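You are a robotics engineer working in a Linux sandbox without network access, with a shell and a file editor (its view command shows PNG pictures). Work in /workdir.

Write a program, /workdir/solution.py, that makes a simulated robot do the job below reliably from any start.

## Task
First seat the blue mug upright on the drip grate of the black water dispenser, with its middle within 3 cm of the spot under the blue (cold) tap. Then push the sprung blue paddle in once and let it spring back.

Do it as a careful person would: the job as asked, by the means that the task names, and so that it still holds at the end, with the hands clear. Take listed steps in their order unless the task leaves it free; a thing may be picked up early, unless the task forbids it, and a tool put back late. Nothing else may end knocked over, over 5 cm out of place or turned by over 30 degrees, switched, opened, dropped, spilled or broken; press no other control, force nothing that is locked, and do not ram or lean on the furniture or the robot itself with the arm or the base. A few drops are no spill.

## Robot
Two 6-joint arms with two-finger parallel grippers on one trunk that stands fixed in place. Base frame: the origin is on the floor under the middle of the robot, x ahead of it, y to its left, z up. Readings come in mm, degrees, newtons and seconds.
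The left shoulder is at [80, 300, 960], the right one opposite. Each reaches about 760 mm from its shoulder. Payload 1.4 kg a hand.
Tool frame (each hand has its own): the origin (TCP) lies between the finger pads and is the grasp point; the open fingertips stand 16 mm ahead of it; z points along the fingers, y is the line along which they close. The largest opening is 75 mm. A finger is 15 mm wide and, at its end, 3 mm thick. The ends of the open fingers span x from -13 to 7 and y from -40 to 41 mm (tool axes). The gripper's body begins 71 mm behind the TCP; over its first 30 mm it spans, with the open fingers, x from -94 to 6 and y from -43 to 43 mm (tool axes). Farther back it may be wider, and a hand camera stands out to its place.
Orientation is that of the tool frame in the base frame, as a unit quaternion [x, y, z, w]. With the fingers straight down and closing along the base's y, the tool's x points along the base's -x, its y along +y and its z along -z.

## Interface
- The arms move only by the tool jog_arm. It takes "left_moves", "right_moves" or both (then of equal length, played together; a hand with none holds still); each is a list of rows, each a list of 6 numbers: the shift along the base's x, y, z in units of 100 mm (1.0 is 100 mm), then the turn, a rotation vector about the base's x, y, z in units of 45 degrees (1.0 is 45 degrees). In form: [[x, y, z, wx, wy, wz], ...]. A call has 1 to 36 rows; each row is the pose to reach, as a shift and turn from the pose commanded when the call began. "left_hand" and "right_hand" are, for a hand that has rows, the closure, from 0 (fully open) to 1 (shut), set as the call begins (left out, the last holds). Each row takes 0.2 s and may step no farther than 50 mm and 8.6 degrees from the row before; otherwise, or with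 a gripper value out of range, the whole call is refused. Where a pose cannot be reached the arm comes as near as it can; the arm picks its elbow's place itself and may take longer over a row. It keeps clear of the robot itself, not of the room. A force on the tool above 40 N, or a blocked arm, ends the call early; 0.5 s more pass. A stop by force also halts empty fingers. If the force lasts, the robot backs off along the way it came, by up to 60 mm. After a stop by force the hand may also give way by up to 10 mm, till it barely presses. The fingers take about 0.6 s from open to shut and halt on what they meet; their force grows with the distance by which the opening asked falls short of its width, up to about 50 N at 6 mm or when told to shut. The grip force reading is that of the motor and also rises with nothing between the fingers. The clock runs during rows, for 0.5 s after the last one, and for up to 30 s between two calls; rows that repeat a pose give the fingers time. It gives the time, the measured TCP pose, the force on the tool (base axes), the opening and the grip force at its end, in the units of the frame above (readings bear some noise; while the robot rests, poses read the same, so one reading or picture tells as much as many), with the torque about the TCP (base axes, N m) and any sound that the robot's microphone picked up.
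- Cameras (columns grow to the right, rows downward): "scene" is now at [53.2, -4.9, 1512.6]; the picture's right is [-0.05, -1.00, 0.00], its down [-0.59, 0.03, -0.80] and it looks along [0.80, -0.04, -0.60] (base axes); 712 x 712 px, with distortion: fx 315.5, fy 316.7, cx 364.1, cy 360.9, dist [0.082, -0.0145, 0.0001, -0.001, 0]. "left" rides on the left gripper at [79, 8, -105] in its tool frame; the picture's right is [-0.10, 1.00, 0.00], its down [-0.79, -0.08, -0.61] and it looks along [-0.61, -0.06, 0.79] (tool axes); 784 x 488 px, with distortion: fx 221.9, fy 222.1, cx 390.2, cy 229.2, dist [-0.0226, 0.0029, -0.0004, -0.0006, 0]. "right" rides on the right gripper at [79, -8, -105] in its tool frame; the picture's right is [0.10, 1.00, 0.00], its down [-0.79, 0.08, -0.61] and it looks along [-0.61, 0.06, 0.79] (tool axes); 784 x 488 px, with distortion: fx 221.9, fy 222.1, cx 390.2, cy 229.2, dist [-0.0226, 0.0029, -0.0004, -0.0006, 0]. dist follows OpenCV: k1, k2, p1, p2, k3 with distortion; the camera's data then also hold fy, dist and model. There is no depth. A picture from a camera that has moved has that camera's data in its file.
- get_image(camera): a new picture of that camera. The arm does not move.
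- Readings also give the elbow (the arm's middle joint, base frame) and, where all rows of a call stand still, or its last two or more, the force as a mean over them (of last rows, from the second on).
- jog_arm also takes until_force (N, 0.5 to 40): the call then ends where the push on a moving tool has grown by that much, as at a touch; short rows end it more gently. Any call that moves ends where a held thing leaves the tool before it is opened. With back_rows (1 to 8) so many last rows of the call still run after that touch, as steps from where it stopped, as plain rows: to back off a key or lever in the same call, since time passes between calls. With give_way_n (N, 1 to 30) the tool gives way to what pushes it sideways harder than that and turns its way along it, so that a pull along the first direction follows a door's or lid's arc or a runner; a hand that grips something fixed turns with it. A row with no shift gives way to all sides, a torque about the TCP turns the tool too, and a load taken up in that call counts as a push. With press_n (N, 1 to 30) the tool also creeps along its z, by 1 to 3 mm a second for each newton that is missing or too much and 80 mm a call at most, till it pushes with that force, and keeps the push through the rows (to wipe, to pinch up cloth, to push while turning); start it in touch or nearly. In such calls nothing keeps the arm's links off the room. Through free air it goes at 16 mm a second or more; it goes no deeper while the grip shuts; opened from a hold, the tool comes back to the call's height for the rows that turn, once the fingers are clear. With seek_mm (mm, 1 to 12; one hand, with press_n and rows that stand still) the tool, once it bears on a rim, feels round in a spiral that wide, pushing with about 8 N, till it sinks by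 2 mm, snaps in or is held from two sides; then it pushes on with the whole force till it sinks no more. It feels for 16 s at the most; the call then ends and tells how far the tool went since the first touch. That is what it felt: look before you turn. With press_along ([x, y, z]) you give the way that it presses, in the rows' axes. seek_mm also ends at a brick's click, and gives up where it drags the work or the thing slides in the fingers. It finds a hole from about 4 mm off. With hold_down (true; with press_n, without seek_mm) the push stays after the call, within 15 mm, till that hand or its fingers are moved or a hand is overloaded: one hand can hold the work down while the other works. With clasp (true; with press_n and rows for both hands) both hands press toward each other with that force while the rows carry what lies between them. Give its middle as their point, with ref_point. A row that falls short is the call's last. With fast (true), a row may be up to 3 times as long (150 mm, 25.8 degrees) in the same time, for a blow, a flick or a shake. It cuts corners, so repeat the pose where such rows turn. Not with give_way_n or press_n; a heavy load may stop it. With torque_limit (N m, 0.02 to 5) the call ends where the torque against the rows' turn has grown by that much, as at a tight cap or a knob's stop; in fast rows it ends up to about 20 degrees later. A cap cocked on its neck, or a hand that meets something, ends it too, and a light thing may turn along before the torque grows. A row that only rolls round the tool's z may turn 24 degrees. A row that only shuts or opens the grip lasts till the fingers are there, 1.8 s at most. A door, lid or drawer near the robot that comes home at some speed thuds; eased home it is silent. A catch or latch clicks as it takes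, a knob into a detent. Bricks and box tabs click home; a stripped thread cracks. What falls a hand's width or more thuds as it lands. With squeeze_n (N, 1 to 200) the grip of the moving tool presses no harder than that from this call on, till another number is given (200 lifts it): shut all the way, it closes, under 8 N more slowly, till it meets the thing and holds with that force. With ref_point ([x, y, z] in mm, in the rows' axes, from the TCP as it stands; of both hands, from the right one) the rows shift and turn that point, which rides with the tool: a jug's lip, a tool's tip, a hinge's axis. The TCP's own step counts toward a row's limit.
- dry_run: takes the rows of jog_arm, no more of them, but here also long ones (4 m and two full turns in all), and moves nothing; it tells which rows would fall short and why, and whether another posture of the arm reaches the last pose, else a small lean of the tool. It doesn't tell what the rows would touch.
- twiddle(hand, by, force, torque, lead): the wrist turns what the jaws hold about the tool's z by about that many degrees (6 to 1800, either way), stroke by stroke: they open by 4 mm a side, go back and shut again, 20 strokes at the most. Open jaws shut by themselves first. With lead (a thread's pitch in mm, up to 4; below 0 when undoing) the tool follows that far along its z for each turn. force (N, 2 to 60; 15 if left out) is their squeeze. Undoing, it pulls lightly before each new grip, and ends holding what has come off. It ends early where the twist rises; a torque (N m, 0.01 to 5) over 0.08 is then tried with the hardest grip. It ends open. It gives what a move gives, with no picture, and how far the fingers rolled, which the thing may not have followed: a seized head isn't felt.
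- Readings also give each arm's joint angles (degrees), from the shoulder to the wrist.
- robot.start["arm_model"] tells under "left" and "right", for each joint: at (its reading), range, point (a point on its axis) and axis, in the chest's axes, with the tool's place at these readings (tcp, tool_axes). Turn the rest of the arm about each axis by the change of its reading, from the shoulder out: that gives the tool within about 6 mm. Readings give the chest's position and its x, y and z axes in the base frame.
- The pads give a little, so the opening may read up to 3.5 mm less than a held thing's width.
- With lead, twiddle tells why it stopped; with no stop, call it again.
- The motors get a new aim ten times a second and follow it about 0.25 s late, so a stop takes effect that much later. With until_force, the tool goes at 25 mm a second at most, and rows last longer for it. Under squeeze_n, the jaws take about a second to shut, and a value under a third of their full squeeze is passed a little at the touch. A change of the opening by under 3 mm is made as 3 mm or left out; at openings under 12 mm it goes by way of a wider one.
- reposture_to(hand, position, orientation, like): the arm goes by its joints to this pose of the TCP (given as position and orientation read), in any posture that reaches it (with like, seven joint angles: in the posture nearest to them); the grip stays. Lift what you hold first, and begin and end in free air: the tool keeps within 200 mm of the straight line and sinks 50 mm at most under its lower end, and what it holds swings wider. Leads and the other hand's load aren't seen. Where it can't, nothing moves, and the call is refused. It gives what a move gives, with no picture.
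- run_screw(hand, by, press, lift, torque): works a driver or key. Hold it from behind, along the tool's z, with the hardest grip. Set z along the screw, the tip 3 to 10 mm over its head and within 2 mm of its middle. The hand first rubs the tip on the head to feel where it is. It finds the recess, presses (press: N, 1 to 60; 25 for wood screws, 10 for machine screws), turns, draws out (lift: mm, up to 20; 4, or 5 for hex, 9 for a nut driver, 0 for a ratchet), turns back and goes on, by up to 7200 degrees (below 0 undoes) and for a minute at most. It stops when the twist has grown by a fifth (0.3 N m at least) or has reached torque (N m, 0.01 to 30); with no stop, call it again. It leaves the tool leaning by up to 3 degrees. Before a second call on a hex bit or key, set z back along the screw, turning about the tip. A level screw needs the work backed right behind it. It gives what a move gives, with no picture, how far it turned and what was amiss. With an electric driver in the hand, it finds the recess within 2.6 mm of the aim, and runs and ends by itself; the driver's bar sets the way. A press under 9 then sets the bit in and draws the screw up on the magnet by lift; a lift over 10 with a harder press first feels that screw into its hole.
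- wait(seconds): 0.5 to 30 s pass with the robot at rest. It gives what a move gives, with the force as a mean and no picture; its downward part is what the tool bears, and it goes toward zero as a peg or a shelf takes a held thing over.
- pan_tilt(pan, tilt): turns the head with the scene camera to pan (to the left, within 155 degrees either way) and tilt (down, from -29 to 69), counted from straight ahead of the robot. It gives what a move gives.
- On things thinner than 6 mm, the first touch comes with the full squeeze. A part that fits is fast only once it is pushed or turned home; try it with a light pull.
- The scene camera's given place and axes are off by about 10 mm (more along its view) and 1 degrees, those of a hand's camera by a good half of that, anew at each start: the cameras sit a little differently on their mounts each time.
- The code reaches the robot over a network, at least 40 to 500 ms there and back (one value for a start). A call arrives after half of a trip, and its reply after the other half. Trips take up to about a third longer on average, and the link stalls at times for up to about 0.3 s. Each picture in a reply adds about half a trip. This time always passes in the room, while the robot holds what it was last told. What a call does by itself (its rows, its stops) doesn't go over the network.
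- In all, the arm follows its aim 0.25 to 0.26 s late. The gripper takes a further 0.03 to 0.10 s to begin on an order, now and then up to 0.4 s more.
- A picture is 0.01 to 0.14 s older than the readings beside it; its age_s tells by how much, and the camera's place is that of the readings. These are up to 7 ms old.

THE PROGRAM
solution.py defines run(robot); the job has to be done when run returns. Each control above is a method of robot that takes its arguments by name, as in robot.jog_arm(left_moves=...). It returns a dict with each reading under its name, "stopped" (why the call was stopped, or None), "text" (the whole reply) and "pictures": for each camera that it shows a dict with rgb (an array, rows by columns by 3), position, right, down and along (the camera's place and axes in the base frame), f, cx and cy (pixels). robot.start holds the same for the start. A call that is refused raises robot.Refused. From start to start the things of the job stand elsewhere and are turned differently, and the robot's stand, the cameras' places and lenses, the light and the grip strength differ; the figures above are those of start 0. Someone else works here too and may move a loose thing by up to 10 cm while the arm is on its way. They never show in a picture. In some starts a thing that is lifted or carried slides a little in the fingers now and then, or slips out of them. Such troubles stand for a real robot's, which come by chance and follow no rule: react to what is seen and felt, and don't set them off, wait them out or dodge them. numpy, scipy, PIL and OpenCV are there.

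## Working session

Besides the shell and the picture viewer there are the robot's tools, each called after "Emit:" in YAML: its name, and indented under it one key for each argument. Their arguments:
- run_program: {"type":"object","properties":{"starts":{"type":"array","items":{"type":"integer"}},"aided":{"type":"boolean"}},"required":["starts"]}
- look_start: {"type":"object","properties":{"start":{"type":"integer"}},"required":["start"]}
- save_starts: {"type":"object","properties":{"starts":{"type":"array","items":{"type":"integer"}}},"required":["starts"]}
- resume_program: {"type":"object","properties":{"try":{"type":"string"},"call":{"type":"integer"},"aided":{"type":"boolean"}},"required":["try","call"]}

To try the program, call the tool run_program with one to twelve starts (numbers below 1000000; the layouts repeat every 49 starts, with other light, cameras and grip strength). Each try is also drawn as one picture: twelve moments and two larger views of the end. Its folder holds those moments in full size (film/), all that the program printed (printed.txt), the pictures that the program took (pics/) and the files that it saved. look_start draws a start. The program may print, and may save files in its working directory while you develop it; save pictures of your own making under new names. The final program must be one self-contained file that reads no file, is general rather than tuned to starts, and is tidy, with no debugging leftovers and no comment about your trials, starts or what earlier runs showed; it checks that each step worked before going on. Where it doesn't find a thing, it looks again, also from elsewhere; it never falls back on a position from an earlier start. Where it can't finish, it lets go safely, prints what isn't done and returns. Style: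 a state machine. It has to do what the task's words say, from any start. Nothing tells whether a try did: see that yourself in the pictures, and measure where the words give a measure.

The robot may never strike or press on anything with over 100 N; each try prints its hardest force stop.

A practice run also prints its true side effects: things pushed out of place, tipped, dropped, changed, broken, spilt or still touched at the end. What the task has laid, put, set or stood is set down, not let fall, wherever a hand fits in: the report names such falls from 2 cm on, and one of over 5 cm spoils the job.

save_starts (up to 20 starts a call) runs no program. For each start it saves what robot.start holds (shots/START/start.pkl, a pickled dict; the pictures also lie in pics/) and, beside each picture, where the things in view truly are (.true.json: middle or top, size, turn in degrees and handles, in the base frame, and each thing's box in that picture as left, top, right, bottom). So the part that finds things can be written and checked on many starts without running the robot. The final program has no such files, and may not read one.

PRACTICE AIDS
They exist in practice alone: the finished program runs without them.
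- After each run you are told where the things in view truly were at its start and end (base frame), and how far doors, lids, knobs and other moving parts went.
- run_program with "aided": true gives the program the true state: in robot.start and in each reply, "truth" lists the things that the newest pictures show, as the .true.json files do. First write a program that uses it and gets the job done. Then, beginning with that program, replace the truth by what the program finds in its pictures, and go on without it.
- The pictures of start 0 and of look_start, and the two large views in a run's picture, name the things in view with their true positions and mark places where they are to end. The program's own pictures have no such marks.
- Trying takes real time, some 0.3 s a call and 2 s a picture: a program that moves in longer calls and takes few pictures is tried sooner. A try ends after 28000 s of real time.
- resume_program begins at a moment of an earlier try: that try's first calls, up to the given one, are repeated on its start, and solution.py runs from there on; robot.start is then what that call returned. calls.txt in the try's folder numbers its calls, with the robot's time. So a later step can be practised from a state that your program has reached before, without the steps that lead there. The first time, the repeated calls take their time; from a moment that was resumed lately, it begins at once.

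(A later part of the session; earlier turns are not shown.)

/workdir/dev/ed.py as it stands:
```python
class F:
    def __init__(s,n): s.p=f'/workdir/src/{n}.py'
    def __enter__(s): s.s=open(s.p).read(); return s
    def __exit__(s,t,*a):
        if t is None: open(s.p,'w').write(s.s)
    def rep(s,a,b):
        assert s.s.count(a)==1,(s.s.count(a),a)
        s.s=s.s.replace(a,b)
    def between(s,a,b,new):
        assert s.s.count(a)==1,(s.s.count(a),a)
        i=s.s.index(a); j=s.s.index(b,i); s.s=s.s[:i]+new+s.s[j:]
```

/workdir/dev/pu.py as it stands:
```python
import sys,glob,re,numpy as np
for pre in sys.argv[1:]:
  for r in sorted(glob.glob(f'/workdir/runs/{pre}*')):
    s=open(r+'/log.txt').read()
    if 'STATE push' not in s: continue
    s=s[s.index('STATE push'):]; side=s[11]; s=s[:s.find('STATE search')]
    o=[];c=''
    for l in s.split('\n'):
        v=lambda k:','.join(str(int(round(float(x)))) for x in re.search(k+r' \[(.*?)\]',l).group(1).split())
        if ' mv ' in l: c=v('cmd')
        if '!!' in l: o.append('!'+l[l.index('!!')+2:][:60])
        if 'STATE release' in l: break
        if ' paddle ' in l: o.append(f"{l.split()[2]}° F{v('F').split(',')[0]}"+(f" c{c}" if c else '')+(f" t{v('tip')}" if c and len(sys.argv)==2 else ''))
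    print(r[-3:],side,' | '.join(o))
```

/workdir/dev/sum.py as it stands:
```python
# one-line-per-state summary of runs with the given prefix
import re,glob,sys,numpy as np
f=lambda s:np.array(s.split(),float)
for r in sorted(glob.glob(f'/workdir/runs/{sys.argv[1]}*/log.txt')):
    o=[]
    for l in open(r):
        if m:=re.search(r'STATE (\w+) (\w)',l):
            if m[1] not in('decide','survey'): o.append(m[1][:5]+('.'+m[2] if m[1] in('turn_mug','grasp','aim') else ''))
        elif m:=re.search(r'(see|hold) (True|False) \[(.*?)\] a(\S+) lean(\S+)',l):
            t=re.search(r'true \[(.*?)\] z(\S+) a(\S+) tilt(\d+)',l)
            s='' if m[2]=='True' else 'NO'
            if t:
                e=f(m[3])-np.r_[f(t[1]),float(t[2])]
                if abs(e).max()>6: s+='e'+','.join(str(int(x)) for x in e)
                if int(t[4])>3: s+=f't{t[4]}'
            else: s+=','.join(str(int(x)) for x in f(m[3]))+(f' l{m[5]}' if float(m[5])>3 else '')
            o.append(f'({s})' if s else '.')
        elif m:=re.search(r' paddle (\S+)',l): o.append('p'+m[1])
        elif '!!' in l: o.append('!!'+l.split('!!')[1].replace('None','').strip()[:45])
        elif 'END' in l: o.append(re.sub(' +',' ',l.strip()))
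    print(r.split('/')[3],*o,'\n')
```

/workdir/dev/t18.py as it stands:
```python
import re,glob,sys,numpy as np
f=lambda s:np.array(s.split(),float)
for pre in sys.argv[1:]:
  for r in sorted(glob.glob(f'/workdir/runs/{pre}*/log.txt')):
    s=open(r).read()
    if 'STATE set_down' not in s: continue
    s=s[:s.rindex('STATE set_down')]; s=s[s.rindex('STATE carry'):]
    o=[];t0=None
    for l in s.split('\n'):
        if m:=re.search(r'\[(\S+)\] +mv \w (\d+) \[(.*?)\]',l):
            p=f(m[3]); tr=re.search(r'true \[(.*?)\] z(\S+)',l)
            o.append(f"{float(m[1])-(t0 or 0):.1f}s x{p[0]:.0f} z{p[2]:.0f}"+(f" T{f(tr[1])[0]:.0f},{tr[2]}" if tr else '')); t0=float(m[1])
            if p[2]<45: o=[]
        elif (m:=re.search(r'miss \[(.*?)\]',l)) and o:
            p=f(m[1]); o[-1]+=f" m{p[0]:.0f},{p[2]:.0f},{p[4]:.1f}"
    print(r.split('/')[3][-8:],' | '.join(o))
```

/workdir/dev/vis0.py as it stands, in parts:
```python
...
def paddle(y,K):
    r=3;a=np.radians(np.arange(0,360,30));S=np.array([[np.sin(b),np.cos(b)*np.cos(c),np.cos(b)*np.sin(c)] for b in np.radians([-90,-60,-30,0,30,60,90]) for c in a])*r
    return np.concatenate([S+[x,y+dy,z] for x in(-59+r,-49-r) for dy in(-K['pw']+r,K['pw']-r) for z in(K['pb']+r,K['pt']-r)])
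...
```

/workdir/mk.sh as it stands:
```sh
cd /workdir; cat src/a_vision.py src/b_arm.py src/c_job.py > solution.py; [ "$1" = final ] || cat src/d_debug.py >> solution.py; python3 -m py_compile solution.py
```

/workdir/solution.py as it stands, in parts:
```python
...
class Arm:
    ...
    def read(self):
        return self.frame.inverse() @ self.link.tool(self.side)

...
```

Emit:
run_program:
  starts: [25,68,62,149]
  aided: true

```text
start 25: the program ran to its end; ended at 131 s after 94 calls; force stops 0; side effects: none; picture: runs/048_start25/film.png
truly, at the start (base frame, mm): mug middle [687.0, -97.0, 977.0], turned -85.0 degrees; cold water drip grate top [818.0, 231.0, 969.0], turned -85.0 degrees; cold water paddle middle [764.0, 227.0, 1193.0], turned to -0.0 degrees (shut 0.0, open 9.0); cup drawer middle [805.0, 403.0, 764.0], slid to 0.0 (shut 0.0, open 360.0)
truly, at the end (base frame, mm): mug middle [796.0, 233.0, 1017.0], turned 174.0 degrees; cold water paddle middle [764.0, 227.0, 1193.0], turned to -0.0 degrees (shut 0.0, open 9.0)
truly, parts that move: cold water paddle turns from 0 (shut) to 9 (open) degrees: -0 at the start, -0 to 9 on the way, -0 at the end; cup drawer slides from 0 (shut) to 360 (open) mm: 0 at the start, 0 to 0 on the way, 0 at the end; hot water paddle turns from 0 (shut) to 9 (open) degrees: -0 at the start, -0 to -0 on the way, -0 at the end; hot water safety key slides from 0 (shut) to 3 (open) mm: -0 at the start, -0 to -0 on the way, -0 at the end; carafe regular key slides from 0 (shut) to 3 (open) mm: -0 at the start, -0 to -0 on the way, -0 at the end; large regular key slides from 0 (shut) to 3 (open) mm: -0 at the start, -0 to -0 on the way, -0 at the end; small regular key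 slides from 0 (shut) to 3 (open) mm: -0 at the start, -0 to -0 on the way, -0 at the end; coffee stop key slides from 0 (shut) to 3 (open) mm: -0 at the start, -0 to -0 on the way, -0 at the end
Done: the mug stands under the cold tap, and the paddle was pushed once.

start 68: the program ran to its end; ended at 161 s after 94 calls; force stops 0; side effects: none; picture: runs/048_start68/film.png
truly, at the start (base frame, mm): mug middle [577.0, -185.0, 975.0], turned -93.0 degrees; cold water drip grate top [768.0, 10.0, 967.0], turned -93.0 degrees; cold water paddle middle [714.0, 13.0, 1191.0], turned to -0.0 degrees (shut 0.0, open 9.0); cup lid middle [768.0, 345.0, 938.0], turned 94.0 degrees; cup lid middle [768.0, 345.0, 947.0], turned 19.0 degrees; cup lid middle [768.0, 345.0, 956.0], turned 131.0 degrees; coffee drawer middle [754.0, -260.0, 762.0], slid to 0.0 (shut 0.0, open 360.0); cup lid middle [768.0, 345.0, 965.0], turned 77.0 degrees; cup lid middle [768.0, 345.0, 974.0], turned 164.0 degrees; cup lid middle [768.0, 345.0, 983.0], turned -163.0 degrees; cup lid middle [768.0, 345.0, 992.0], turned -62.0 degrees; cup lid middle [768.0, 345.0, 1001.0], turned -162.0 degrees; cup lid middle [768.0, 345.0, 1010.0], turned -137.0 degrees; cup lid middle [768.0, 345.0, 1018.0], turned 124.0 degrees; cup lid middle [768.0, 345.0, 1027.0], turned -133.0 degrees; cup lid middle [768.0, 345.0, 1036.0], turned 96.0 degrees
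truly, at the end (base frame, mm): mug middle [750.0, 2.0, 1015.0], turned -158.0 degrees; cold water drip grate top [768.0, 10.0, 967.0], turned -93.0 degrees; cold water paddle middle [714.0, 13.0, 1191.0], turned to -0.0 degrees (shut 0.0, open 9.0)
truly, parts that move: cold water paddle turns from 0 (shut) to 9 (open) degrees: -0 at the start, -0 to 9 on the way, -0 at the end; coffee drawer slides from 0 (shut) to 360 (open) mm: 0 at the start, 0 to 0 on the way, 0 at the end; hot water paddle turns from 0 (shut) to 9 (open) degrees: -0 at the start, -0 to -0 on the way, -0 at the end; hot water safety key slides from 0 (shut) to 3 (open) mm: -0 at the start, -0 to -0 on the way, -0 at the end; carafe regular key slides from 0 (shut) to 3 (open) mm: -0 at the start, -0 to -0 on the way, -0 at the end; large regular key slides from 0 (shut) to 3 (open) mm: -0 at the start, -0 to -0 on the way, -0 at the end; small regular key slides from 0 (shut) to 3 (open) mm: -0 at the start, -0 to -0 on the way, -0 at the end; coffee stop key slides from 0 (shut) to 3 (open) mm: -0 at the start, -0 to -0 on the way, -0 at the end
Done: the mug stands under the cold tap, and the paddle was pushed once.

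start 62: the program ran to its end; ended at 124 s after 82 calls; force stops 0; side effects: none; picture: runs/048_start62/film.png
truly, at the start (base frame, mm): mug middle [695.0, -36.0, 978.0], turned -50.0 degrees; cold water drip grate top [754.0, 162.0, 970.0], turned -50.0 degrees; cold water paddle middle [713.0, 128.0, 1194.0], turned to -0.0 degrees (shut 0.0, open 9.0); creamer cup middle [420.0, 617.0, 1006.0], turned 158.0 degrees; creamer cup middle [397.0, 646.0, 1001.0], turned 39.0 degrees; creamer cup middle [374.0, 682.0, 1005.0], turned 19.0 degrees; creamer cup middle [394.0, 672.0, 1024.0], turned -29.0 degrees; creamer cup middle [458.0, 616.0, 1001.0], turned 25.0 degrees; creamer cup middle [435.0, 649.0, 992.0], turned -57.0 degrees; creamer cup middle [451.0, 640.0, 1021.0], turned -23.0 degrees; creamer cup middle [412.0, 679.0, 992.0], turned -136.0 degrees; creamer cup middle [430.0, 673.0, 1018.0], turned 50.0 degrees; cup lid middle [528.0, 408.0, 1030.0], turned -90.0 degrees; creamer cup middle [386.0, 718.0, 1003.0], turned -93.0 degrees; cup lid middle [528.0, 408.0, 1039.0], turned 139.0 degrees; cup lid middle [528.0, 408.0, 1021.0], turned 167.0 degrees
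truly, at the end (base frame, mm): mug middle [736.0, 149.0, 1018.0], turned -160.0 degrees; cold water paddle middle [713.0, 128.0, 1194.0], turned to -0.0 degrees (shut 0.0, open 9.0); cup lid middle [528.0, 408.0, 1084.0], turned 14.0 degrees; cup lid middle [528.0, 408.0, 1075.0], turned -133.0 degrees; cup lid middle [528.0, 408.0, 1066.0], turned -129.0 degrees; cup lid middle [528.0, 408.0, 1057.0], turned 97.0 degrees; cup lid middle [528.0, 408.0, 1048.0], turned -150.0 degrees; cup lid middle [528.0, 408.0, 1039.0], turned 139.0 degrees; cup lid middle [528.0, 408.0, 1030.0], turned -90.0 degrees; cup lid middle [528.0, 408.0, 1021.0], turned 167.0 degrees; cup lid middle [528.0, 408.0, 1012.0], turned -94.0 degrees; hot water paddle middle [646.0, 208.0, 1194.0], turned to -0.0 degrees (shut 0.0, open 9.0); hot water safety key middle [643.0, 205.0, 1292.0], slid to -0.0 (shut 0.0, open 3.0); cup caddy middle [586.0, 450.0, 1037.0], turned -50.0 degrees; paper cup middle [593.0, 525.0, 1088.0], turned -14.0 degrees; paper cup middle [593.0, 525.0, 1104.0], turned 58.0 degrees
truly, parts that move: cold water paddle turns from 0 (shut) to 9 (open) degrees: -0 at the start, -0 to 9 on the way, -0 at the end; hot water paddle turns from 0 (shut) to 9 (open) degrees: -0 at the start, -0 to -0 on the way, -0 at the end; coffee drawer slides from 0 (shut) to 360 (open) mm: 0 at the start, 0 to 0 on the way, 0 at the end; hot water safety key slides from 0 (shut) to 3 (open) mm: -0 at the start, -0 to -0 on the way, -0 at the end; cup drawer slides from 0 (shut) to 360 (open) mm: 0 at the start, 0 to 0 on the way, 0 at the end; carafe regular key slides from 0 (shut) to 3 (open) mm: -0 at the start, -0 to -0 on the way, -0 at the end; large regular key slides from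 0 (shut) to 3 (open) mm: -0 at the start, -0 to -0 on the way, -0 at the end; small regular key slides from 0 (shut) to 3 (open) mm: -0 at the start, -0 to -0 on the way, -0 at the end
Done: the mug stands under the cold tap, and the paddle was pushed once.

start 149: the program ran to its end; ended at 179 s after 132 calls; force stops 0; side effects: none; picture: runs/048_start149/film.png
truly, at the start (base frame, mm): mug middle [660.0, -58.0, 976.0], turned -94.0 degrees; cold water drip grate top [817.0, 156.0, 969.0], turned -94.0 degrees; cold water paddle middle [763.0, 160.0, 1192.0], turned to -0.0 degrees (shut 0.0, open 9.0); stirrer pot middle [760.0, -430.0, 996.0], turned -114.0 degrees; stirrer middle [756.0, -445.0, 998.0], turned 113.0 degrees; stirrer middle [760.0, -461.0, 1002.0], turned 94.0 degrees; stirrer middle [785.0, -448.0, 1002.0], turned 145.0 degrees
truly, at the end (base frame, mm): mug middle [807.0, 158.0, 1016.0], turned 163.0 degrees; cold water drip grate top [817.0, 156.0, 969.0], turned -94.0 degrees; cold water paddle middle [763.0, 160.0, 1192.0], turned to -0.0 degrees (shut 0.0, open 9.0)
truly, parts that move: cold water paddle turns from 0 (shut) to 9 (open) degrees: -0 at the start, -0 to 9 on the way, -0 at the end; hot water paddle turns from 0 (shut) to 9 (open) degrees: -0 at the start, -0 to -0 on the way, -0 at the end; hot water safety key slides from 0 (shut) to 3 (open) mm: -0 at the start, -0 to -0 on the way, -0 at the end; carafe regular key slides from 0 (shut) to 3 (open) mm: -0 at the start, -0 to -0 on the way, -0 at the end; large regular key slides from 0 (shut) to 3 (open) mm: -0 at the start, -0 to -0 on the way, -0 at the end; small regular key slides from 0 (shut) to 3 (open) mm: -0 at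 the start, -0 to -0 on the way, -0 at the end; coffee stop key slides from 0 (shut) to 3 (open) mm: -0 at the start, -0 to -0 on the way, -0 at the end; coffee drawer slides from 0 (shut) to 360 (open) mm: 0 at the start, 0 to 0 on the way, 0 at the end
Done: the mug stands under the cold tap, and the paddle was pushed once.
```

```bash
cd /workdir && python3 dev/sum.py 048; python3 dev/pu.py 048; sed -i 's/if p\[2\]<45: o=\[\]/if p[2]<36: o=[]/' dev/t18.py; python3 dev/t18.py 048
```

```text
048_start149 searc turn_.r . look_ . searc turn_.r . . . turn_.l . . . grasp.l . . . lift . carry (NOe-22,-3,20t25) recov (NOe-24,-2,20t25) look_ . grasp.l . . . lift . carry (NOe-16,-2,14t15) recov (NOe-15,-2,15t15) look_ . grasp.l . . . lift . carry . . (e-9,0,5t4) set_d . look_ . grasp.l . . . slide look_ . aim.l p0.0 p0.0 push p-0.4 !!['heard: thud'] p8.8 relea p-0.3 searc finis [179.2] END [10.9 -2.2 0. ] a167 lean0.0 | true [ 8.4 -3. ] z0 a167 tilt0 pad-0.0 cpu 23 

048_start25 searc turn_.r . . . turn_.l . . . grasp.l . . . lift . carry (NOe-14,2,18t17) recov (NOe-15,3,13t17) look_ . grasp.l . . . lift . carry . . . . set_d . look_ . aim.l p0.0 p0.0 push p-0.2 !!['heard: thud'] p9.0 relea p-0.2 searc finis [130.9] END [-1.6 0.7 0. ] a169 lean0.0 | true [-3.1 0.3] z0 a169 tilt0 pad-0.0 cpu 16 

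048_start62 searc turn_.r . . . grasp.r . . . lift . carry . . set_d . look_ . grasp.l . . . lift . carry . . . set_d . look_ . aim.l p0.0 p0.0 push p0.2 !!['heard: thud'] p9.6 relea p0.1 searc finis [123.8] END [-2.9 -5.5 0. ] a160 lean0.0 | true [-4.3 -4.9] z0 a160 tilt0 pad-0.0 cpu 14 

048_start68 searc turn_.r . . . grasp.r . . . lift . carry (NOe-11,-5,19t17) recov (NOe-11,-5,18t17) look_ . grasp.r . . . lift . carry . . set_d . look_ . grasp.r . (e10,0,0) (e10,1,0) slide look_ . aim.r p0.0 p0.0 push p-0.0 !!['heard: thud'] p9.2 relea p-0.2 searc finis [160.5] END [ 1.6 -1.8 0. ] a-154 lean0.0 | true [-0.3 -0.9] z0 a-155 tilt0 pad-0.0 cpu 15 

149 l -0.4° F-6 | ! None ['heard: thud'] | 8.8° F-26 c5,2,-5 t15,0,-1
t25 l -0.2° F-9 | ! None ['heard: thud'] | 9.0° F-20 c6,1,-5 t17,0,0
t62 l 0.2° F-6 | ! None ['heard: thud'] | 9.6° F-22 c46,34,9 t16,2,2
t68 l -0.0° F-8 | ! None ['heard: thud'] | 9.2° F-25 c7,1,-5 t16,-1,0
start149 1.2s x-169 z40 T-113,-18 m1,4,-0.6 | 1.6s x-110 z74 T-55,12 m-0,-2,0.0 | 1.0s x-67 z65 T-7,23 m0,7,-1.0 | 1.0s x-66 z74 T-8,7 m-0,-2,0.1
_start25 1.2s x-167 z48 T-112,-5 m-0,-7,0.8 | 1.3s x-167 z41 T-112,-16 m0,0,-0.1 | 1.6s x-112 z66 T-57,11 m3,4,-0.3 | 1.2s x-59 z74 T-4,19 m-1,-4,0.5 | 0.8s x-59 z77 T-5,21 m-0,-7,0.3 | 0.8s x-59 z77 T-4,22 m-1,-7,0.5
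_start62 1.6s x-164 z42 T-112,-12 m-1,0,-0.0 | 1.7s x-108 z69 T-55,16 m0,1,-0.0 | 1.5s x-57 z72 T-3,19 m-1,-3,0.0
_start68 2.1s x-163 z41 T-114,-12 m1,1,-0.1 | 2.0s x-106 z70 T-56,12 m0,0,0.1 | 1.5s x-56 z72 T-5,19 m0,-1,-0.2
```

```bash
cd /workdir && sed -n 106,520p src/a_vision.py
```

```text
COUNTER_Z, COUNTER_X, NOSE_RADIUS = -40.0, -213.5, 21.7
TRAY_X, TRAY_RADIUS = -57.0, 12.0
PADDLE_X, PADDLE_LENGTH, PADDLE_SWING = -59.0, 116.0, 9.0
PADDLE_MIDDLE = np.array([-54.0, 0.0, 223.6])
PADDLE_HINGE = np.array([-52.0, 0.0, 282.0])
COLD_TO_HOT = 104.0 * Y
PADDLE = PADDLE_MIDDLE + rounded_box((-5, -20.8, -57.7), (5, 20.8, 57.7), 3)

# The mug's own frame lies in the middle of its foot, with x toward the handle.
MUG_RADIUS, MUG_HEIGHT, SOLE_RADIUS = 39.7, 94.8, 34.0
MUG_MIDDLE = np.array([19.0, 0.0, 47.5])  # of the whole mug, handle included
MUG_BODY = np.concatenate([radius * heading(np.arange(0.0, 360, 5)) + height * Z
                           for radius, height in ((32, 0), (36, 1.8), (37.8, 6),
                                                  (MUG_RADIUS, MUG_HEIGHT))])
HANDLE = np.array([(45, 0, 79), (53, 0, 81), (61, 0, 78.5), (67, 0, 72), (70.5, 0, 63),
                   (71, 0, 54), (69.5, 0, 45), (65, 0, 36), (58, 0, 27), (50, 0, 20.5)])
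BAR = HANDLE[5]                    # where the handle stands out farthest
TOE = np.array([-35.0, 0.0, 0.0])  # the edge of the foot opposite the handle

# Edges of one open finger, in the tool frame.
FULLY_OPEN = 75.0
FINGERTIP = np.array([3.0, 0.0, 16.0])
FINGER_OUTER = np.array([(5.7, 40.9, 16), (2.7, 46.7, -5), (3.1, 56.3, -30), (5, 62.5, -50)])
FINGER_INNER = np.array([(5.7, 37.5, 16), (-8.5, 37.5, 10), (-75.5, 43.8, -55)])


def standing(foot):
    """A mug's pose on the counter or the grate, whichever lies under this point."""
    return upright((*foot[:2], COUNTER_Z if foot[0] < TRAY_X - 15 else 0), 0)


def gripper_parts(opening):
    """Convex parts, in the tool frame, that cover the gripper in its own camera's picture."""
    finger = np.array([(8, -2, 19), (8, 5, 19), (-15, -2, 17), (7, 33, -64), (7, -2, -70),
                       (-95, -2, -60), (-95, 31, -60)]) + opening / 2 * Y
    return finger, finger * (1, -1, 1), grid((-5, -95), (-55, 55), (-62, -130))


# ------------------------------------------------------------------------------------ vision

# Points along an edge, their outward normals in the picture, an image that falls by at least
# `step` across the edge, and the name of the moving thing that the edge belongs to, if any.
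Edge = namedtuple("Edge", "points normals image step owner")
Match = namedtuple("Match", "mug paddle_angle share")


def soft(value, threshold, width):
    """From -1 well below the threshold to +1 well above it."""
    return np.clip((value - threshold) / width, -1, 1)


def camera_pose(picture):
    axes = np.c_[picture["right"], picture["down"], picture["along"]]
    return Pose(np.array(picture["position"], float), Rotation.from_matrix(axes).as_matrix())


class View:
    """A picture from a camera that sits at `mount` on a `carrier` whose pose is off by `error`."""

    def __init__(self, picture, carrier, mount=upright((0, 0, 0), 0), error=(0,) * 6):
        self.carrier, self.mount, self.error = carrier, mount, np.array(error, float)
        self.focal = np.array([picture["f"], picture.get("fy", picture["f"])], float)
        self.centre = np.array([picture["cx"], picture["cy"]], float)
        self.distortion = np.array(picture.get("dist", np.zeros(5)), float)
        rgb = np.asarray(picture["rgb"], np.float32)
        self.grey, self.blue = rgb.mean(2), rgb[..., 2] - rgb[..., 0]
        self.smooth = cv2.GaussianBlur(rgb, (0, 0), 0.8)
        self.visible = np.ones(self.grey.shape, np.float32)
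        r, g, b = np.moveaxis(self.smooth, 2, 0)
        tint = (b - r) / (b + r + 40)
        cast = np.median(np.r_[tint[abs(tint) < 0.12], 0])
        self.is_blue = soft(tint - cast, 0.13, 0.05)
        within_blue = cv2.erode(self.is_blue, np.ones((3, 3)))
        self.is_handle = np.minimum(within_blue, soft(r / (g + 1), 0.68, 0.1))
        self.is_cold = np.minimum(soft(b - r, 100, 30), soft(g - r, 60, 15))
        self.is_hot = np.minimum(soft(r - g, 100, 25), soft(r / (g + 1), 2.2, 0.4))

    def camera(self, error=None):
        return self.carrier.plus(self.error if error is None else error) @ self.mount

    def project(self, points, error=None):
        local = self.camera(error).inverse().apply(points)
        x, y = np.moveaxis(np.clip(local[..., :2] / np.maximum(local[..., 2:], 1), -3, 3), -1, 0)
        k1, k2, p1, p2, k3 = self.distortion
        rr = np.minimum(x * x + y * y, 4.5)
        gain = 1 + rr * (k1 + rr * (k2 + rr * k3))
        return self.centre + self.focal * np.stack(
            [x * gain + 2 * p1 * x * y + p2 * (rr + 2 * x * x),
             y * gain + 2 * p2 * x * y + p1 * (rr + 2 * y * y)], -1)

    def rays(self, pixels):
        flat = ((np.asarray(pixels, float) - self.centre) / self.focal).reshape(-1, 1, 2)
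        flat = cv2.undistortPoints(flat, np.eye(3), self.distortion)[:, 0]
        return np.c_[flat, np.ones(len(flat))] @ self.camera().R.T

    def sample(self, image, pixels):
        """The image at these pixels; zero where they are hidden or outside the picture."""
        return map_coordinates(image * self.visible, [pixels[..., 1], pixels[..., 0]], order=1)

    def silhouette(self, points):
        """An image that is 1 within the convex hull of the points and 0 elsewhere."""
        hull = cv2.convexHull(np.round(self.project(points)).astype(np.int32))
        return cv2.fillConvexPoly(np.zeros_like(self.visible), hull, 1.0)

    def hide(self, points):
        self.visible *= 1 - cv2.dilate(self.silhouette(points), np.ones((3, 3)))

    def outline(self, body, count):
        """Evenly spaced points on the outline of a convex body, and their normals."""
        pixels = self.project(body)
        ring = cv2.convexHull(pixels.astype(np.float32), returnPoints=False)[:, 0]
        ring = np.r_[ring, ring[0]]
        sides = np.diff(pixels[ring], axis=0)
        lengths = np.hypot(*sides.T) + 1e-9
        starts = np.r_[0, np.cumsum(lengths)]
        along = (np.arange(count) + 0.5) / count * starts[-1]
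        side = np.searchsorted(starts, along) - 1
        part = ((along - starts[side]) / lengths[side])[:, None]
        points = (1 - part) * body[ring[side]] + part * body[ring[side + 1]]
        normals = sides[side, ::-1] * (1, -1) / lengths[side, None]
        return points, normals * np.sign(np.sum(normals * (self.project(points) - pixels.mean(0))))

    def curve(self, points, outward):
        """The points of a curve, and their normals on the side that `outward` points to."""
        pixels = self.project(points)
        normals = np.gradient(pixels, axis=0)[:, ::-1] * (1, -1)
        normals /= np.hypot(*normals.T)[:, None] + 1e-9
        side = np.sum(normals * (self.project(points + outward) - pixels), 1)
        return points, normals * np.sign(side)[:, None]

    def trace(self, edge, reach):
        """Look for an edge across its points: where it is, where found, and where in sight."""
        pixels = self.project(edge.points)
        offsets = np.arange(-reach - 1, reach + 1.01, 0.25)
        lines = pixels[:, None] + offsets[:, None] * edge.normals[:, None]
        values, open_ = self.sample(edge.image, lines), self.sample(1.0, lines) > 0.999
        falls = (values[:, :-8] - values[:, 8:]) * (open_[:, :-8] & open_[:, 8:])
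        offsets, peak, height = offsets[4:-4], falls.argmax(1), falls.max(1)
        weights = np.maximum(falls - 0.7 * height[:, None], 0)
        weights *= abs(offsets - offsets[peak, None]) < 2
        shift = weights @ offsets / (weights.sum(1) + 1e-9)
        middle = open_.shape[1] // 2
        in_sight = open_[:, middle - 8:middle + 9].all(1) & edge.normals.any(1)
        found = in_sight & (height > edge.step) & (abs(offsets[peak]) < reach)
        return pixels + shift[:, None] * edge.normals, found, in_sight

    def contrast(self, image, pixels, normals, depths):
        """How well outlines part an image's positive inside from its negative outside, to 1."""
        offsets = np.array(depths)[:, None, None] * normals
        pixels = pixels[..., None, :, :]
        inside, outside = self.sample(image, pixels - offsets), self.sample(image, pixels + offsets)
        return (inside - outside).mean((-1, -2)) / 2


def fit_edges(view, edges_of, things_of, sigma, reaches):
    """Adjust the view's error and the poses of things until their edges lie on the picture's.

    `sigma` tells how far each unknown may stray: six for the view's error, then those from which
    `things_of` makes named poses. Returns these further unknowns and, for each edge, the shares
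    of its points that agree with the picture and that are in sight.
    """
    sigma = np.array(sigma, float)
    free, prior = sigma > 0, view.error
    unknowns = np.zeros(len(sigma))
    for reach in reaches:
        things, pairs = things_of(unknowns[6:]), []
        for edge in edges_of(things).values():
            pixels, found, _ = view.trace(edge, reach)
            points = things[edge.owner].inverse().apply(edge.points) if edge.owner else edge.points
            pairs.append((edge.owner, points[found], edge.normals[found], pixels[found]))
        normals, pixels = (np.concatenate([pair[i] for pair in pairs]) for i in (2, 3))

        def residuals(scaled):
            unknowns[free] = scaled * sigma[free]
            poses = things_of(unknowns[6:])
            placed = [poses[owner].apply(own) if owner else own for owner, own, _, _ in pairs]
            misses = view.project(np.concatenate(placed), prior + unknowns[:6]) - pixels
            misses = np.sum(misses * normals, 1) / (reach / 4)
            return np.r_[np.sign(misses) * np.sqrt(np.log1p(misses ** 2)), scaled]

        unknowns[free] = sigma[free] * least_squares(
            residuals, unknowns[free] / sigma[free], max_nfev=20, ftol=1e-4).x
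        view.error = prior + unknowns[:6]
    share = {}
    for name, edge in edges_of(things_of(unknowns[6:])).items():
        pixels, found, in_sight = view.trace(edge, 3)
        near = np.linalg.norm(pixels - view.project(edge.points), axis=1) < 1.3
        share[name] = (np.mean(found & near), np.mean(in_sight))
    return unknowns[6:], share


def agrees(share, least=0.25):
    """Whether enough of an edge was in sight, and most of that lay where it should."""
    return share[0] >= least and share[0] >= 0.55 * share[1]


def mug_edge(view, mug):
    """The border of the mug's blue wall: its sides, the near rim and the foot."""
    eye = mug.inverse().apply(view.camera().p)
    front, up = heading(bearing(eye) + np.linspace(-55, 55, 20)), mug.R[:, 2]
    parts = [view.curve(mug.apply(MUG_RADIUS * front + MUG_HEIGHT * Z), up)]
    side, normals = view.outline(mug.apply(MUG_BODY), 90)
    heights = mug.inverse().apply(side)[:, 2]
    is_wall = heights < MUG_HEIGHT - 6
    if eye[2] < -10:
        parts.append(view.curve(mug.apply(SOLE_RADIUS * front), -up))
        is_wall &= heights > 4
    parts.append((side[is_wall], normals[is_wall]))
    return Edge(*map(np.concatenate, zip(*parts)), view.blue, 12, "mug")


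def grazing(eye, axis, radius):
    """The normals at which lines of sight graze a round edge along y, above and below."""
    dx, _, dz = eye - axis
    spread = np.arccos(min(1, radius / np.hypot(dx, dz)))
    return [np.cos(angle) * X + np.sin(angle) * Z
            for angle in np.arctan2(dz, dx) + np.array([-spread, spread])]


def scene_edges(view, things):
    """The edges of the paddles, the tray's foot, the counter's nose and, if given, the mug."""
    eye, mug = view.camera().p, things.get("mug")
    cold = things["paddle"].apply(PADDLE - PADDLE_HINGE)
    axis = grid([TRAY_X + TRAY_RADIUS], np.linspace(-55, 160, 30), [COUNTER_Z + TRAY_RADIUS])
    below = grazing(eye, axis[0], TRAY_RADIUS)[1]
    edges = {"cold": Edge(*view.outline(cold, 50), view.blue, 18, "paddle"),
             "hot": Edge(*view.outline(PADDLE + COLD_TO_HOT, 50), -view.blue, 30, None),
             "tray": Edge(*view.curve(axis + TRAY_RADIUS * below, below), -view.grey, 20, None)}

    def keep(is_clear):
        for name, edge in edges.items():
            edges[name] = edge._replace(normals=edge.normals * is_clear(edge.points)[:, None])

    if mug:
        shadow = cv2.dilate(view.silhouette(mug.apply(np.r_[MUG_BODY, HANDLE])), np.ones((5, 5)))
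        keep(lambda points: view.sample(shadow, view.project(points)) == 0)
        edges["mug"] = mug_edge(view, mug)
    axis = grid([COUNTER_X + NOSE_RADIUS], eye[1] + np.linspace(-400, 400, 60),
                [COUNTER_Z - NOSE_RADIUS])
    above, below = grazing(eye, axis[0], NOSE_RADIUS)
    if eye[2] < COUNTER_Z:
        keep(lambda points: (points - axis[0]) @ above > NOSE_RADIUS + 3)
    edges["nose"] = Edge(*view.curve(axis + NOSE_RADIUS * below, below), view.grey, 20, None)
    return edges


def match_scene(view, doubt, reaches, mug=None, mug_doubt=(0,) * 5, swing=0.0, swing_doubt=0.0):
    """Match the scene with a view whose pose is in doubt by (mm, degrees).

    The mug may be shifted, and tilted about its handle; the cold paddle may be swung in.
    """
    def things_of(unknowns):
        things = {"paddle": Pose(PADDLE_HINGE, turn(-(swing + unknowns[5]) * Y))}
        if mug:
            handle = upright(BAR, 0)
            things["mug"] = (mug @ handle).plus(np.r_[unknowns[:5], 0]) @ handle.inverse()
        return things

    sigma = np.r_[np.repeat(doubt, 3), mug_doubt, swing_doubt]
    unknowns, share = fit_edges(view, lambda things: scene_edges(view, things), things_of,
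                                sigma, reaches)
    return Match(things_of(unknowns).get("mug"), swing + unknowns[5], share)


def upright_bars(view, mask):
    """For each blob, the middle of the upright paddle that would look like it."""
    count, labels, stats, centres = cv2.connectedComponentsWithStats((mask > 0).astype(np.uint8))
    for label in range(1, count):
        if stats[label, cv2.CC_STAT_AREA] >= 120:
            rays = view.rays(np.r_[centres[label][None], np.argwhere(labels == label)[:, ::-1]])
            rays /= np.hypot(rays[:, 0], rays[:, 1])[:, None]
            yield view.camera().p + rays[0] * (PADDLE_LENGTH + 5) / np.ptp(rays[:, 2])


def find_dispenser(picture):
    """The dispenser's frame in the base frame and the error of the camera's pose, or None."""
    camera = camera_pose(picture)
    plain = View(picture, camera)
    found = []
    for cold, hot in product(upright_bars(plain, plain.is_cold), upright_bars(plain, plain.is_hot)):
        if not 60 < np.linalg.norm(hot - cold) < 190 or abs(hot[2] - cold[2]) > 50:
            continue
        slope = hot - camera.p
        hot = camera.p + slope * (cold[2] - camera.p[2]) / slope[2]
        for yaw in bearing(hot - cold) - 90 + np.array([0, -8, 8]):
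            view = View(picture, upright(PADDLE_MIDDLE, 0), upright(cold, yaw).inverse() @ camera)
            share = match_scene(view, (30, 3), (16, 10, 6, 3, 2)).share
            if agrees(share["cold"], 0.6) and agrees(share["hot"], 0.6):
                found.append((sum(part for part, _ in share.values()), view.camera()))
    if not found:
        return None
    seen = max(found, key=lambda item: item[0])[1]
    axes = turn(bearing((camera.R @ seen.R.T)[:, 0]) * Z)
    frame = Pose(camera.p - axes @ seen.p, axes)
    error = seen.minus(frame.inverse() @ camera)
    return (frame, error) if np.linalg.norm(error[3:]) < 5 else None


def centre_on_paddles(view, span):
    """Turn the view so that the paddles fall where their colours are, up to `span` pixels off."""
    shifts = grid(*[np.arange(-span, span + 1, 2)] * 2)
    score = 0
    for body, colour in ((PADDLE, view.is_cold), (PADDLE + COLD_TO_HOT, view.is_hot)):
        points, normals = view.outline(body, 40)
        score += view.contrast(colour, view.project(points) + shifts[:, None], normals, (2, 5))
    if score.max() > 0.4:
        middle = PADDLE_MIDDLE + COLD_TO_HOT / 2
        wanted = view.project(middle) + shifts[score.argmax()]
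        scale = np.repeat((15.0, 3.0), 3)
        view.error = view.error + scale * least_squares(
            lambda step: np.r_[view.project(middle, view.error + scale * step) - wanted, step],
            np.zeros(6)).x


def handle_direction(view, mug):
    """The turn of the mug about its axis that fits the handle's colour best."""
    angles = np.arange(-180.0, 180.0)
    points = (HANDLE[:, None] + grid((-1.5, 1.5), (-5, 0, 5), [0])).reshape(-1, 3)
    points = points @ turn(angles[:, None] * Z).transpose(0, 2, 1)
    pixels = view.project(mug.apply(points))
    behind = points[..., :2] @ mug.inverse().apply(view.camera().p)[:2] < MUG_RADIUS ** 2
    covered = view.sample(view.silhouette(mug.apply(MUG_BODY)), pixels)
    colour = np.where(covered > 0.5, view.sample(view.is_handle, pixels) * ~behind,
                      view.sample(0.25 + 0.75 * view.is_blue, pixels))
    score = colour.mean(1)
    offsets = wrap(angles - angles[score.argmax()])
    weights = np.maximum(score - score.max() + 0.15, 0) * (abs(offsets) < 20)
    return angles[score.argmax()] + weights @ offsets / weights.sum()


def mug_likeness(view, mugs):
    """For an array of poses whose x faces the camera: blue on the mug's wall and not around it."""
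    def colour(points):
        places = mugs.p[:, None] + points @ np.swapaxes(mugs.R, 1, 2)
        return view.sample(view.is_blue, view.project(places)).mean(1)

    heights = (12, 30, 50, 70, 86)
    return (colour(np.r_[grid([14], (-33, 33), heights), grid([34], (-16, 0, 16), (8, 45, 86))])
            - colour(np.r_[grid([6], (-44, 44), heights), grid([34], (-18, 0, 18), (-9, 102))]))


def best_mug(view, doubt, reaches, guesses):
    """Match from each guess and keep the best, with its view's error; None if no mug shows.

    A guess is the view's error, the mug's pose and the doubt in that. Earlier ones are preferred.
    """
    best_score, best, best_error = 0, None, view.error
    for view.error, mug, mug_doubt in guesses:
        match = match_scene(view, doubt, reaches, mug, mug_doubt)
        score = 4 * match.share["mug"][0] + sum(part for part, _ in match.share.values())
        if agrees(match.share["mug"], 0.3) and score > best_score + 0.25:
            best_score, best, best_error = score, match.mug, view.error
    view.error = best_error
    return best


def find_mug(view, doubt, near=None, near_doubt=10):
    """The mug where it stands on the counter or the grate, or None. Refines the view's error."""
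    heights = (-10, -5, 0, 5, 10) if near else (0,)
    feet = np.r_[grid(range(-212, -84, 4), range(-700, 500, 4), np.add(heights, COUNTER_Z)),
                 grid(range(-56, 48, 4), range(-32, 140, 4), heights)]
    guesses = []
    if near:
        distances = np.linalg.norm(feet - near.p, axis=1)
        feet = feet[distances < distances.min() + 140]
        guesses.append((view.error, standing(near.p), (near_doubt, near_doubt, 0, 0, 0)))
    score = mug_likeness(view, Pose(feet, turn(bearing(view.camera().p - feet)[:, None] * Z)))
    while len(guesses) < 3 and score.max() > 0.5:
        foot = feet[score.argmax()]
        score[np.linalg.norm(feet - foot, axis=1) < 40] = -1
        error = view.error + np.r_[standing(foot).p - foot, 0, 0, 0]
        guesses.append((error, standing(foot), (10, 10, 0, 0, 0)))
    mug = best_mug(view, doubt, (12, 8, 5, 3, 2) if near else (4, 3, 2), guesses)
    return mug and upright(mug.p, handle_direction(view, mug))


def find_held_mug(view, mug):
    """The mug in the fingers, where it may have slid and swung down about its handle, or None."""
    slips = grid(range(-24, 13, 3), (-3, 0, 3), range(-24, 13, 3), range(8, 85, 4))
    axes = mug.R @ turn(-slips[:, 3:] * Y)
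    mugs = Pose(mug.apply(BAR + slips[:, :3]) - axes @ BAR, axes)
    best = np.argmax(mug_likeness(view, mugs) - 0.002 * np.linalg.norm(slips, axis=1))
    return best_mug(view, (3, 1.5), (16, 12, 8, 5, 3, 2),
                    [(view.error, guess, (4, 4, 4, 8, 8))
                     for guess in (mug, Pose(mugs.p[best], mugs.R[best]))])


def find_mount(picture, tool):
    """A hand camera's pose in the tool frame from where it shows the open fingers, or None."""
    view = View(picture, tool.inverse() @ camera_pose(picture))
    housing = view.project(grid([-16], np.arange(-8, 9), np.arange(-96, -88)))
    relative = view.smooth / [np.median(view.sample(view.smooth[..., c], housing)) + 1
                              for c in range(3)]
    r, g, b = np.moveaxis(relative, 2, 0)
    is_finger = np.minimum(soft((b - r) / (b + r + 0.1), -0.17, 0.15), soft(-g, -1.9, 0.6))
    edges = {}
    for side, (corners, outward) in product((1, -1), ((FINGER_OUTER, Y), (FINGER_INNER, -Y))):
        along = np.linspace(0.1, len(corners) - 1.1, 30)
        points = np.stack([np.interp(along, range(len(corners)), c) for c in corners.T], -1)
        edges[len(edges)] = Edge(*view.curve(points * (1, side, 1), side * outward),
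                                 is_finger, 0.5, None)
    shifts = grid(np.arange(-20, 21, 2), np.arange(-14, 15, 2), np.arange(-24, 25, 2))
    score = sum(view.contrast(is_finger, view.project(edge.points[::2] - shifts[:, None]),
                              edge.normals[::2], (3,)) for edge in edges.values())
    view.error[:3] = shifts[score.argmax()]
    _, share = fit_edges(view, lambda things: edges, lambda unknowns: {},
                         np.repeat((6.0, 0.6), 3), (5, 3, 2))
    return view.camera() if np.mean([part for part, _ in share.values()]) > 0.55 else None
```

```bash
cd /workdir && sh mk.sh final && awk 'length>100' solution.py; python3 -m pyflakes solution.py 2>&1 | head; python3 - <<'E'
import ast,re,collections
s=open('/workdir/solution.py').read();t=ast.parse(s)
names=set()
for n in ast.walk(t):
    if isinstance(n,(ast.FunctionDef,ast.ClassDef)): names.add(n.name)
    if isinstance(n,ast.Name) and isinstance(n.ctx,ast.Store): names.add(n.id)
    if isinstance(n,ast.Attribute) and isinstance(n.ctx,ast.Store): names.add(n.attr)
    if isinstance(n,ast.arg): names.add(n.arg)
used=collections.Counter()
for n in ast.walk(t):
    if isinstance(n,ast.Name) and isinstance(n.ctx,ast.Load): used[n.id]+=1
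    if isinstance(n,ast.Attribute) and isinstance(n.ctx,ast.Load): used[n.attr]+=1
print([n for n in names if not used[n]])
E
wc -l solution.py
```

```text
python3.13: No module named pyflakes
['__init__', '__matmul__', '_']
1423 solution.py
```

```bash
cd /workdir/dev && cat > e4.py <<'E'
from ed import F
with F('a_vision') as f:
    f.rep('''the handle, sets the mug on the grate and, once the mug is seen to be in place, pushes the paddle.
''','''the handle, sets the mug on the grate and, once the mug is seen to be in place, pushes the paddle.
The mug is carried low; if it slips in the fingers, it is stood up on the counter and taken anew.
''')
E
PYTHONPATH=. python3 e4.py && cd .. && sh mk.sh final && awk 'length>100' solution.py; md5sum solution.py; sed -n '/def push/,/def finish/p' solution.py
```

```text
cb4bbe27fc13c0407a17670c6444c34a  solution.py
    def push(self):
        """Push the paddle in with one quick stroke, as water runs; harder if it stays short."""
        arm = self.arm
        at_rest = self.see_paddle(0, 3) or 0.0
        gap = self.touch.p[0] - arm.pose().p[0]
        strokes = [arm.command.plus(arm.lag.thrust(arm.angles(), gap + PUSH_DEPTH, newtons))
                   for newtons in PUSH_FORCES]
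        self.touched, self.retreat = True, arm.command.shifted((gap - 8) * X)
        deadline = self.link.readings["t"] + PUSH_TIME
        for stroke in strokes:
            try:
                arm.play([stroke], min(10, np.linalg.norm(stroke.p - self.retreat.p) / 7))
            except Interrupted as stop:
                print(f"Push interrupted ({stop}).")
                deadline = 0
            at_stop = "thud" in self.link.readings["text"]
            felt = np.degrees((arm.pose().apply(FINGERTIP) - PUSH_POINT)[0] / PUSH_LEVER)
            seen = self.see_paddle(np.clip(felt - 1, 0, PADDLE_SWING), 3)
            short = PADDLE_SWING - (felt - 1.5 if seen is None else seen - at_rest)
            self.pushed = self.pushed or at_stop or short < 2.5
            if at_stop or short < 0.6 or self.link.readings["t"] > deadline:
                break
        return self.release

    def release(self):
        """Draw the fingers back and see the paddle return."""
        arm = self.arm
        arm.play([self.retreat], min(45, 1 + np.linalg.norm(self.retreat.p - arm.command.p) / 4))
        angle = self.see_paddle(0, 4) or 0.0
        arm.follow([self.touch.shifted(-75 * X)], 15)
        if angle > PADDLE_SWING / 2 and (self.see_paddle(angle, 4) or 0.0) > PADDLE_SWING / 2:
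            raise GiveUp("the paddle did not spring back")
        return self.search

    def finish(self):
```

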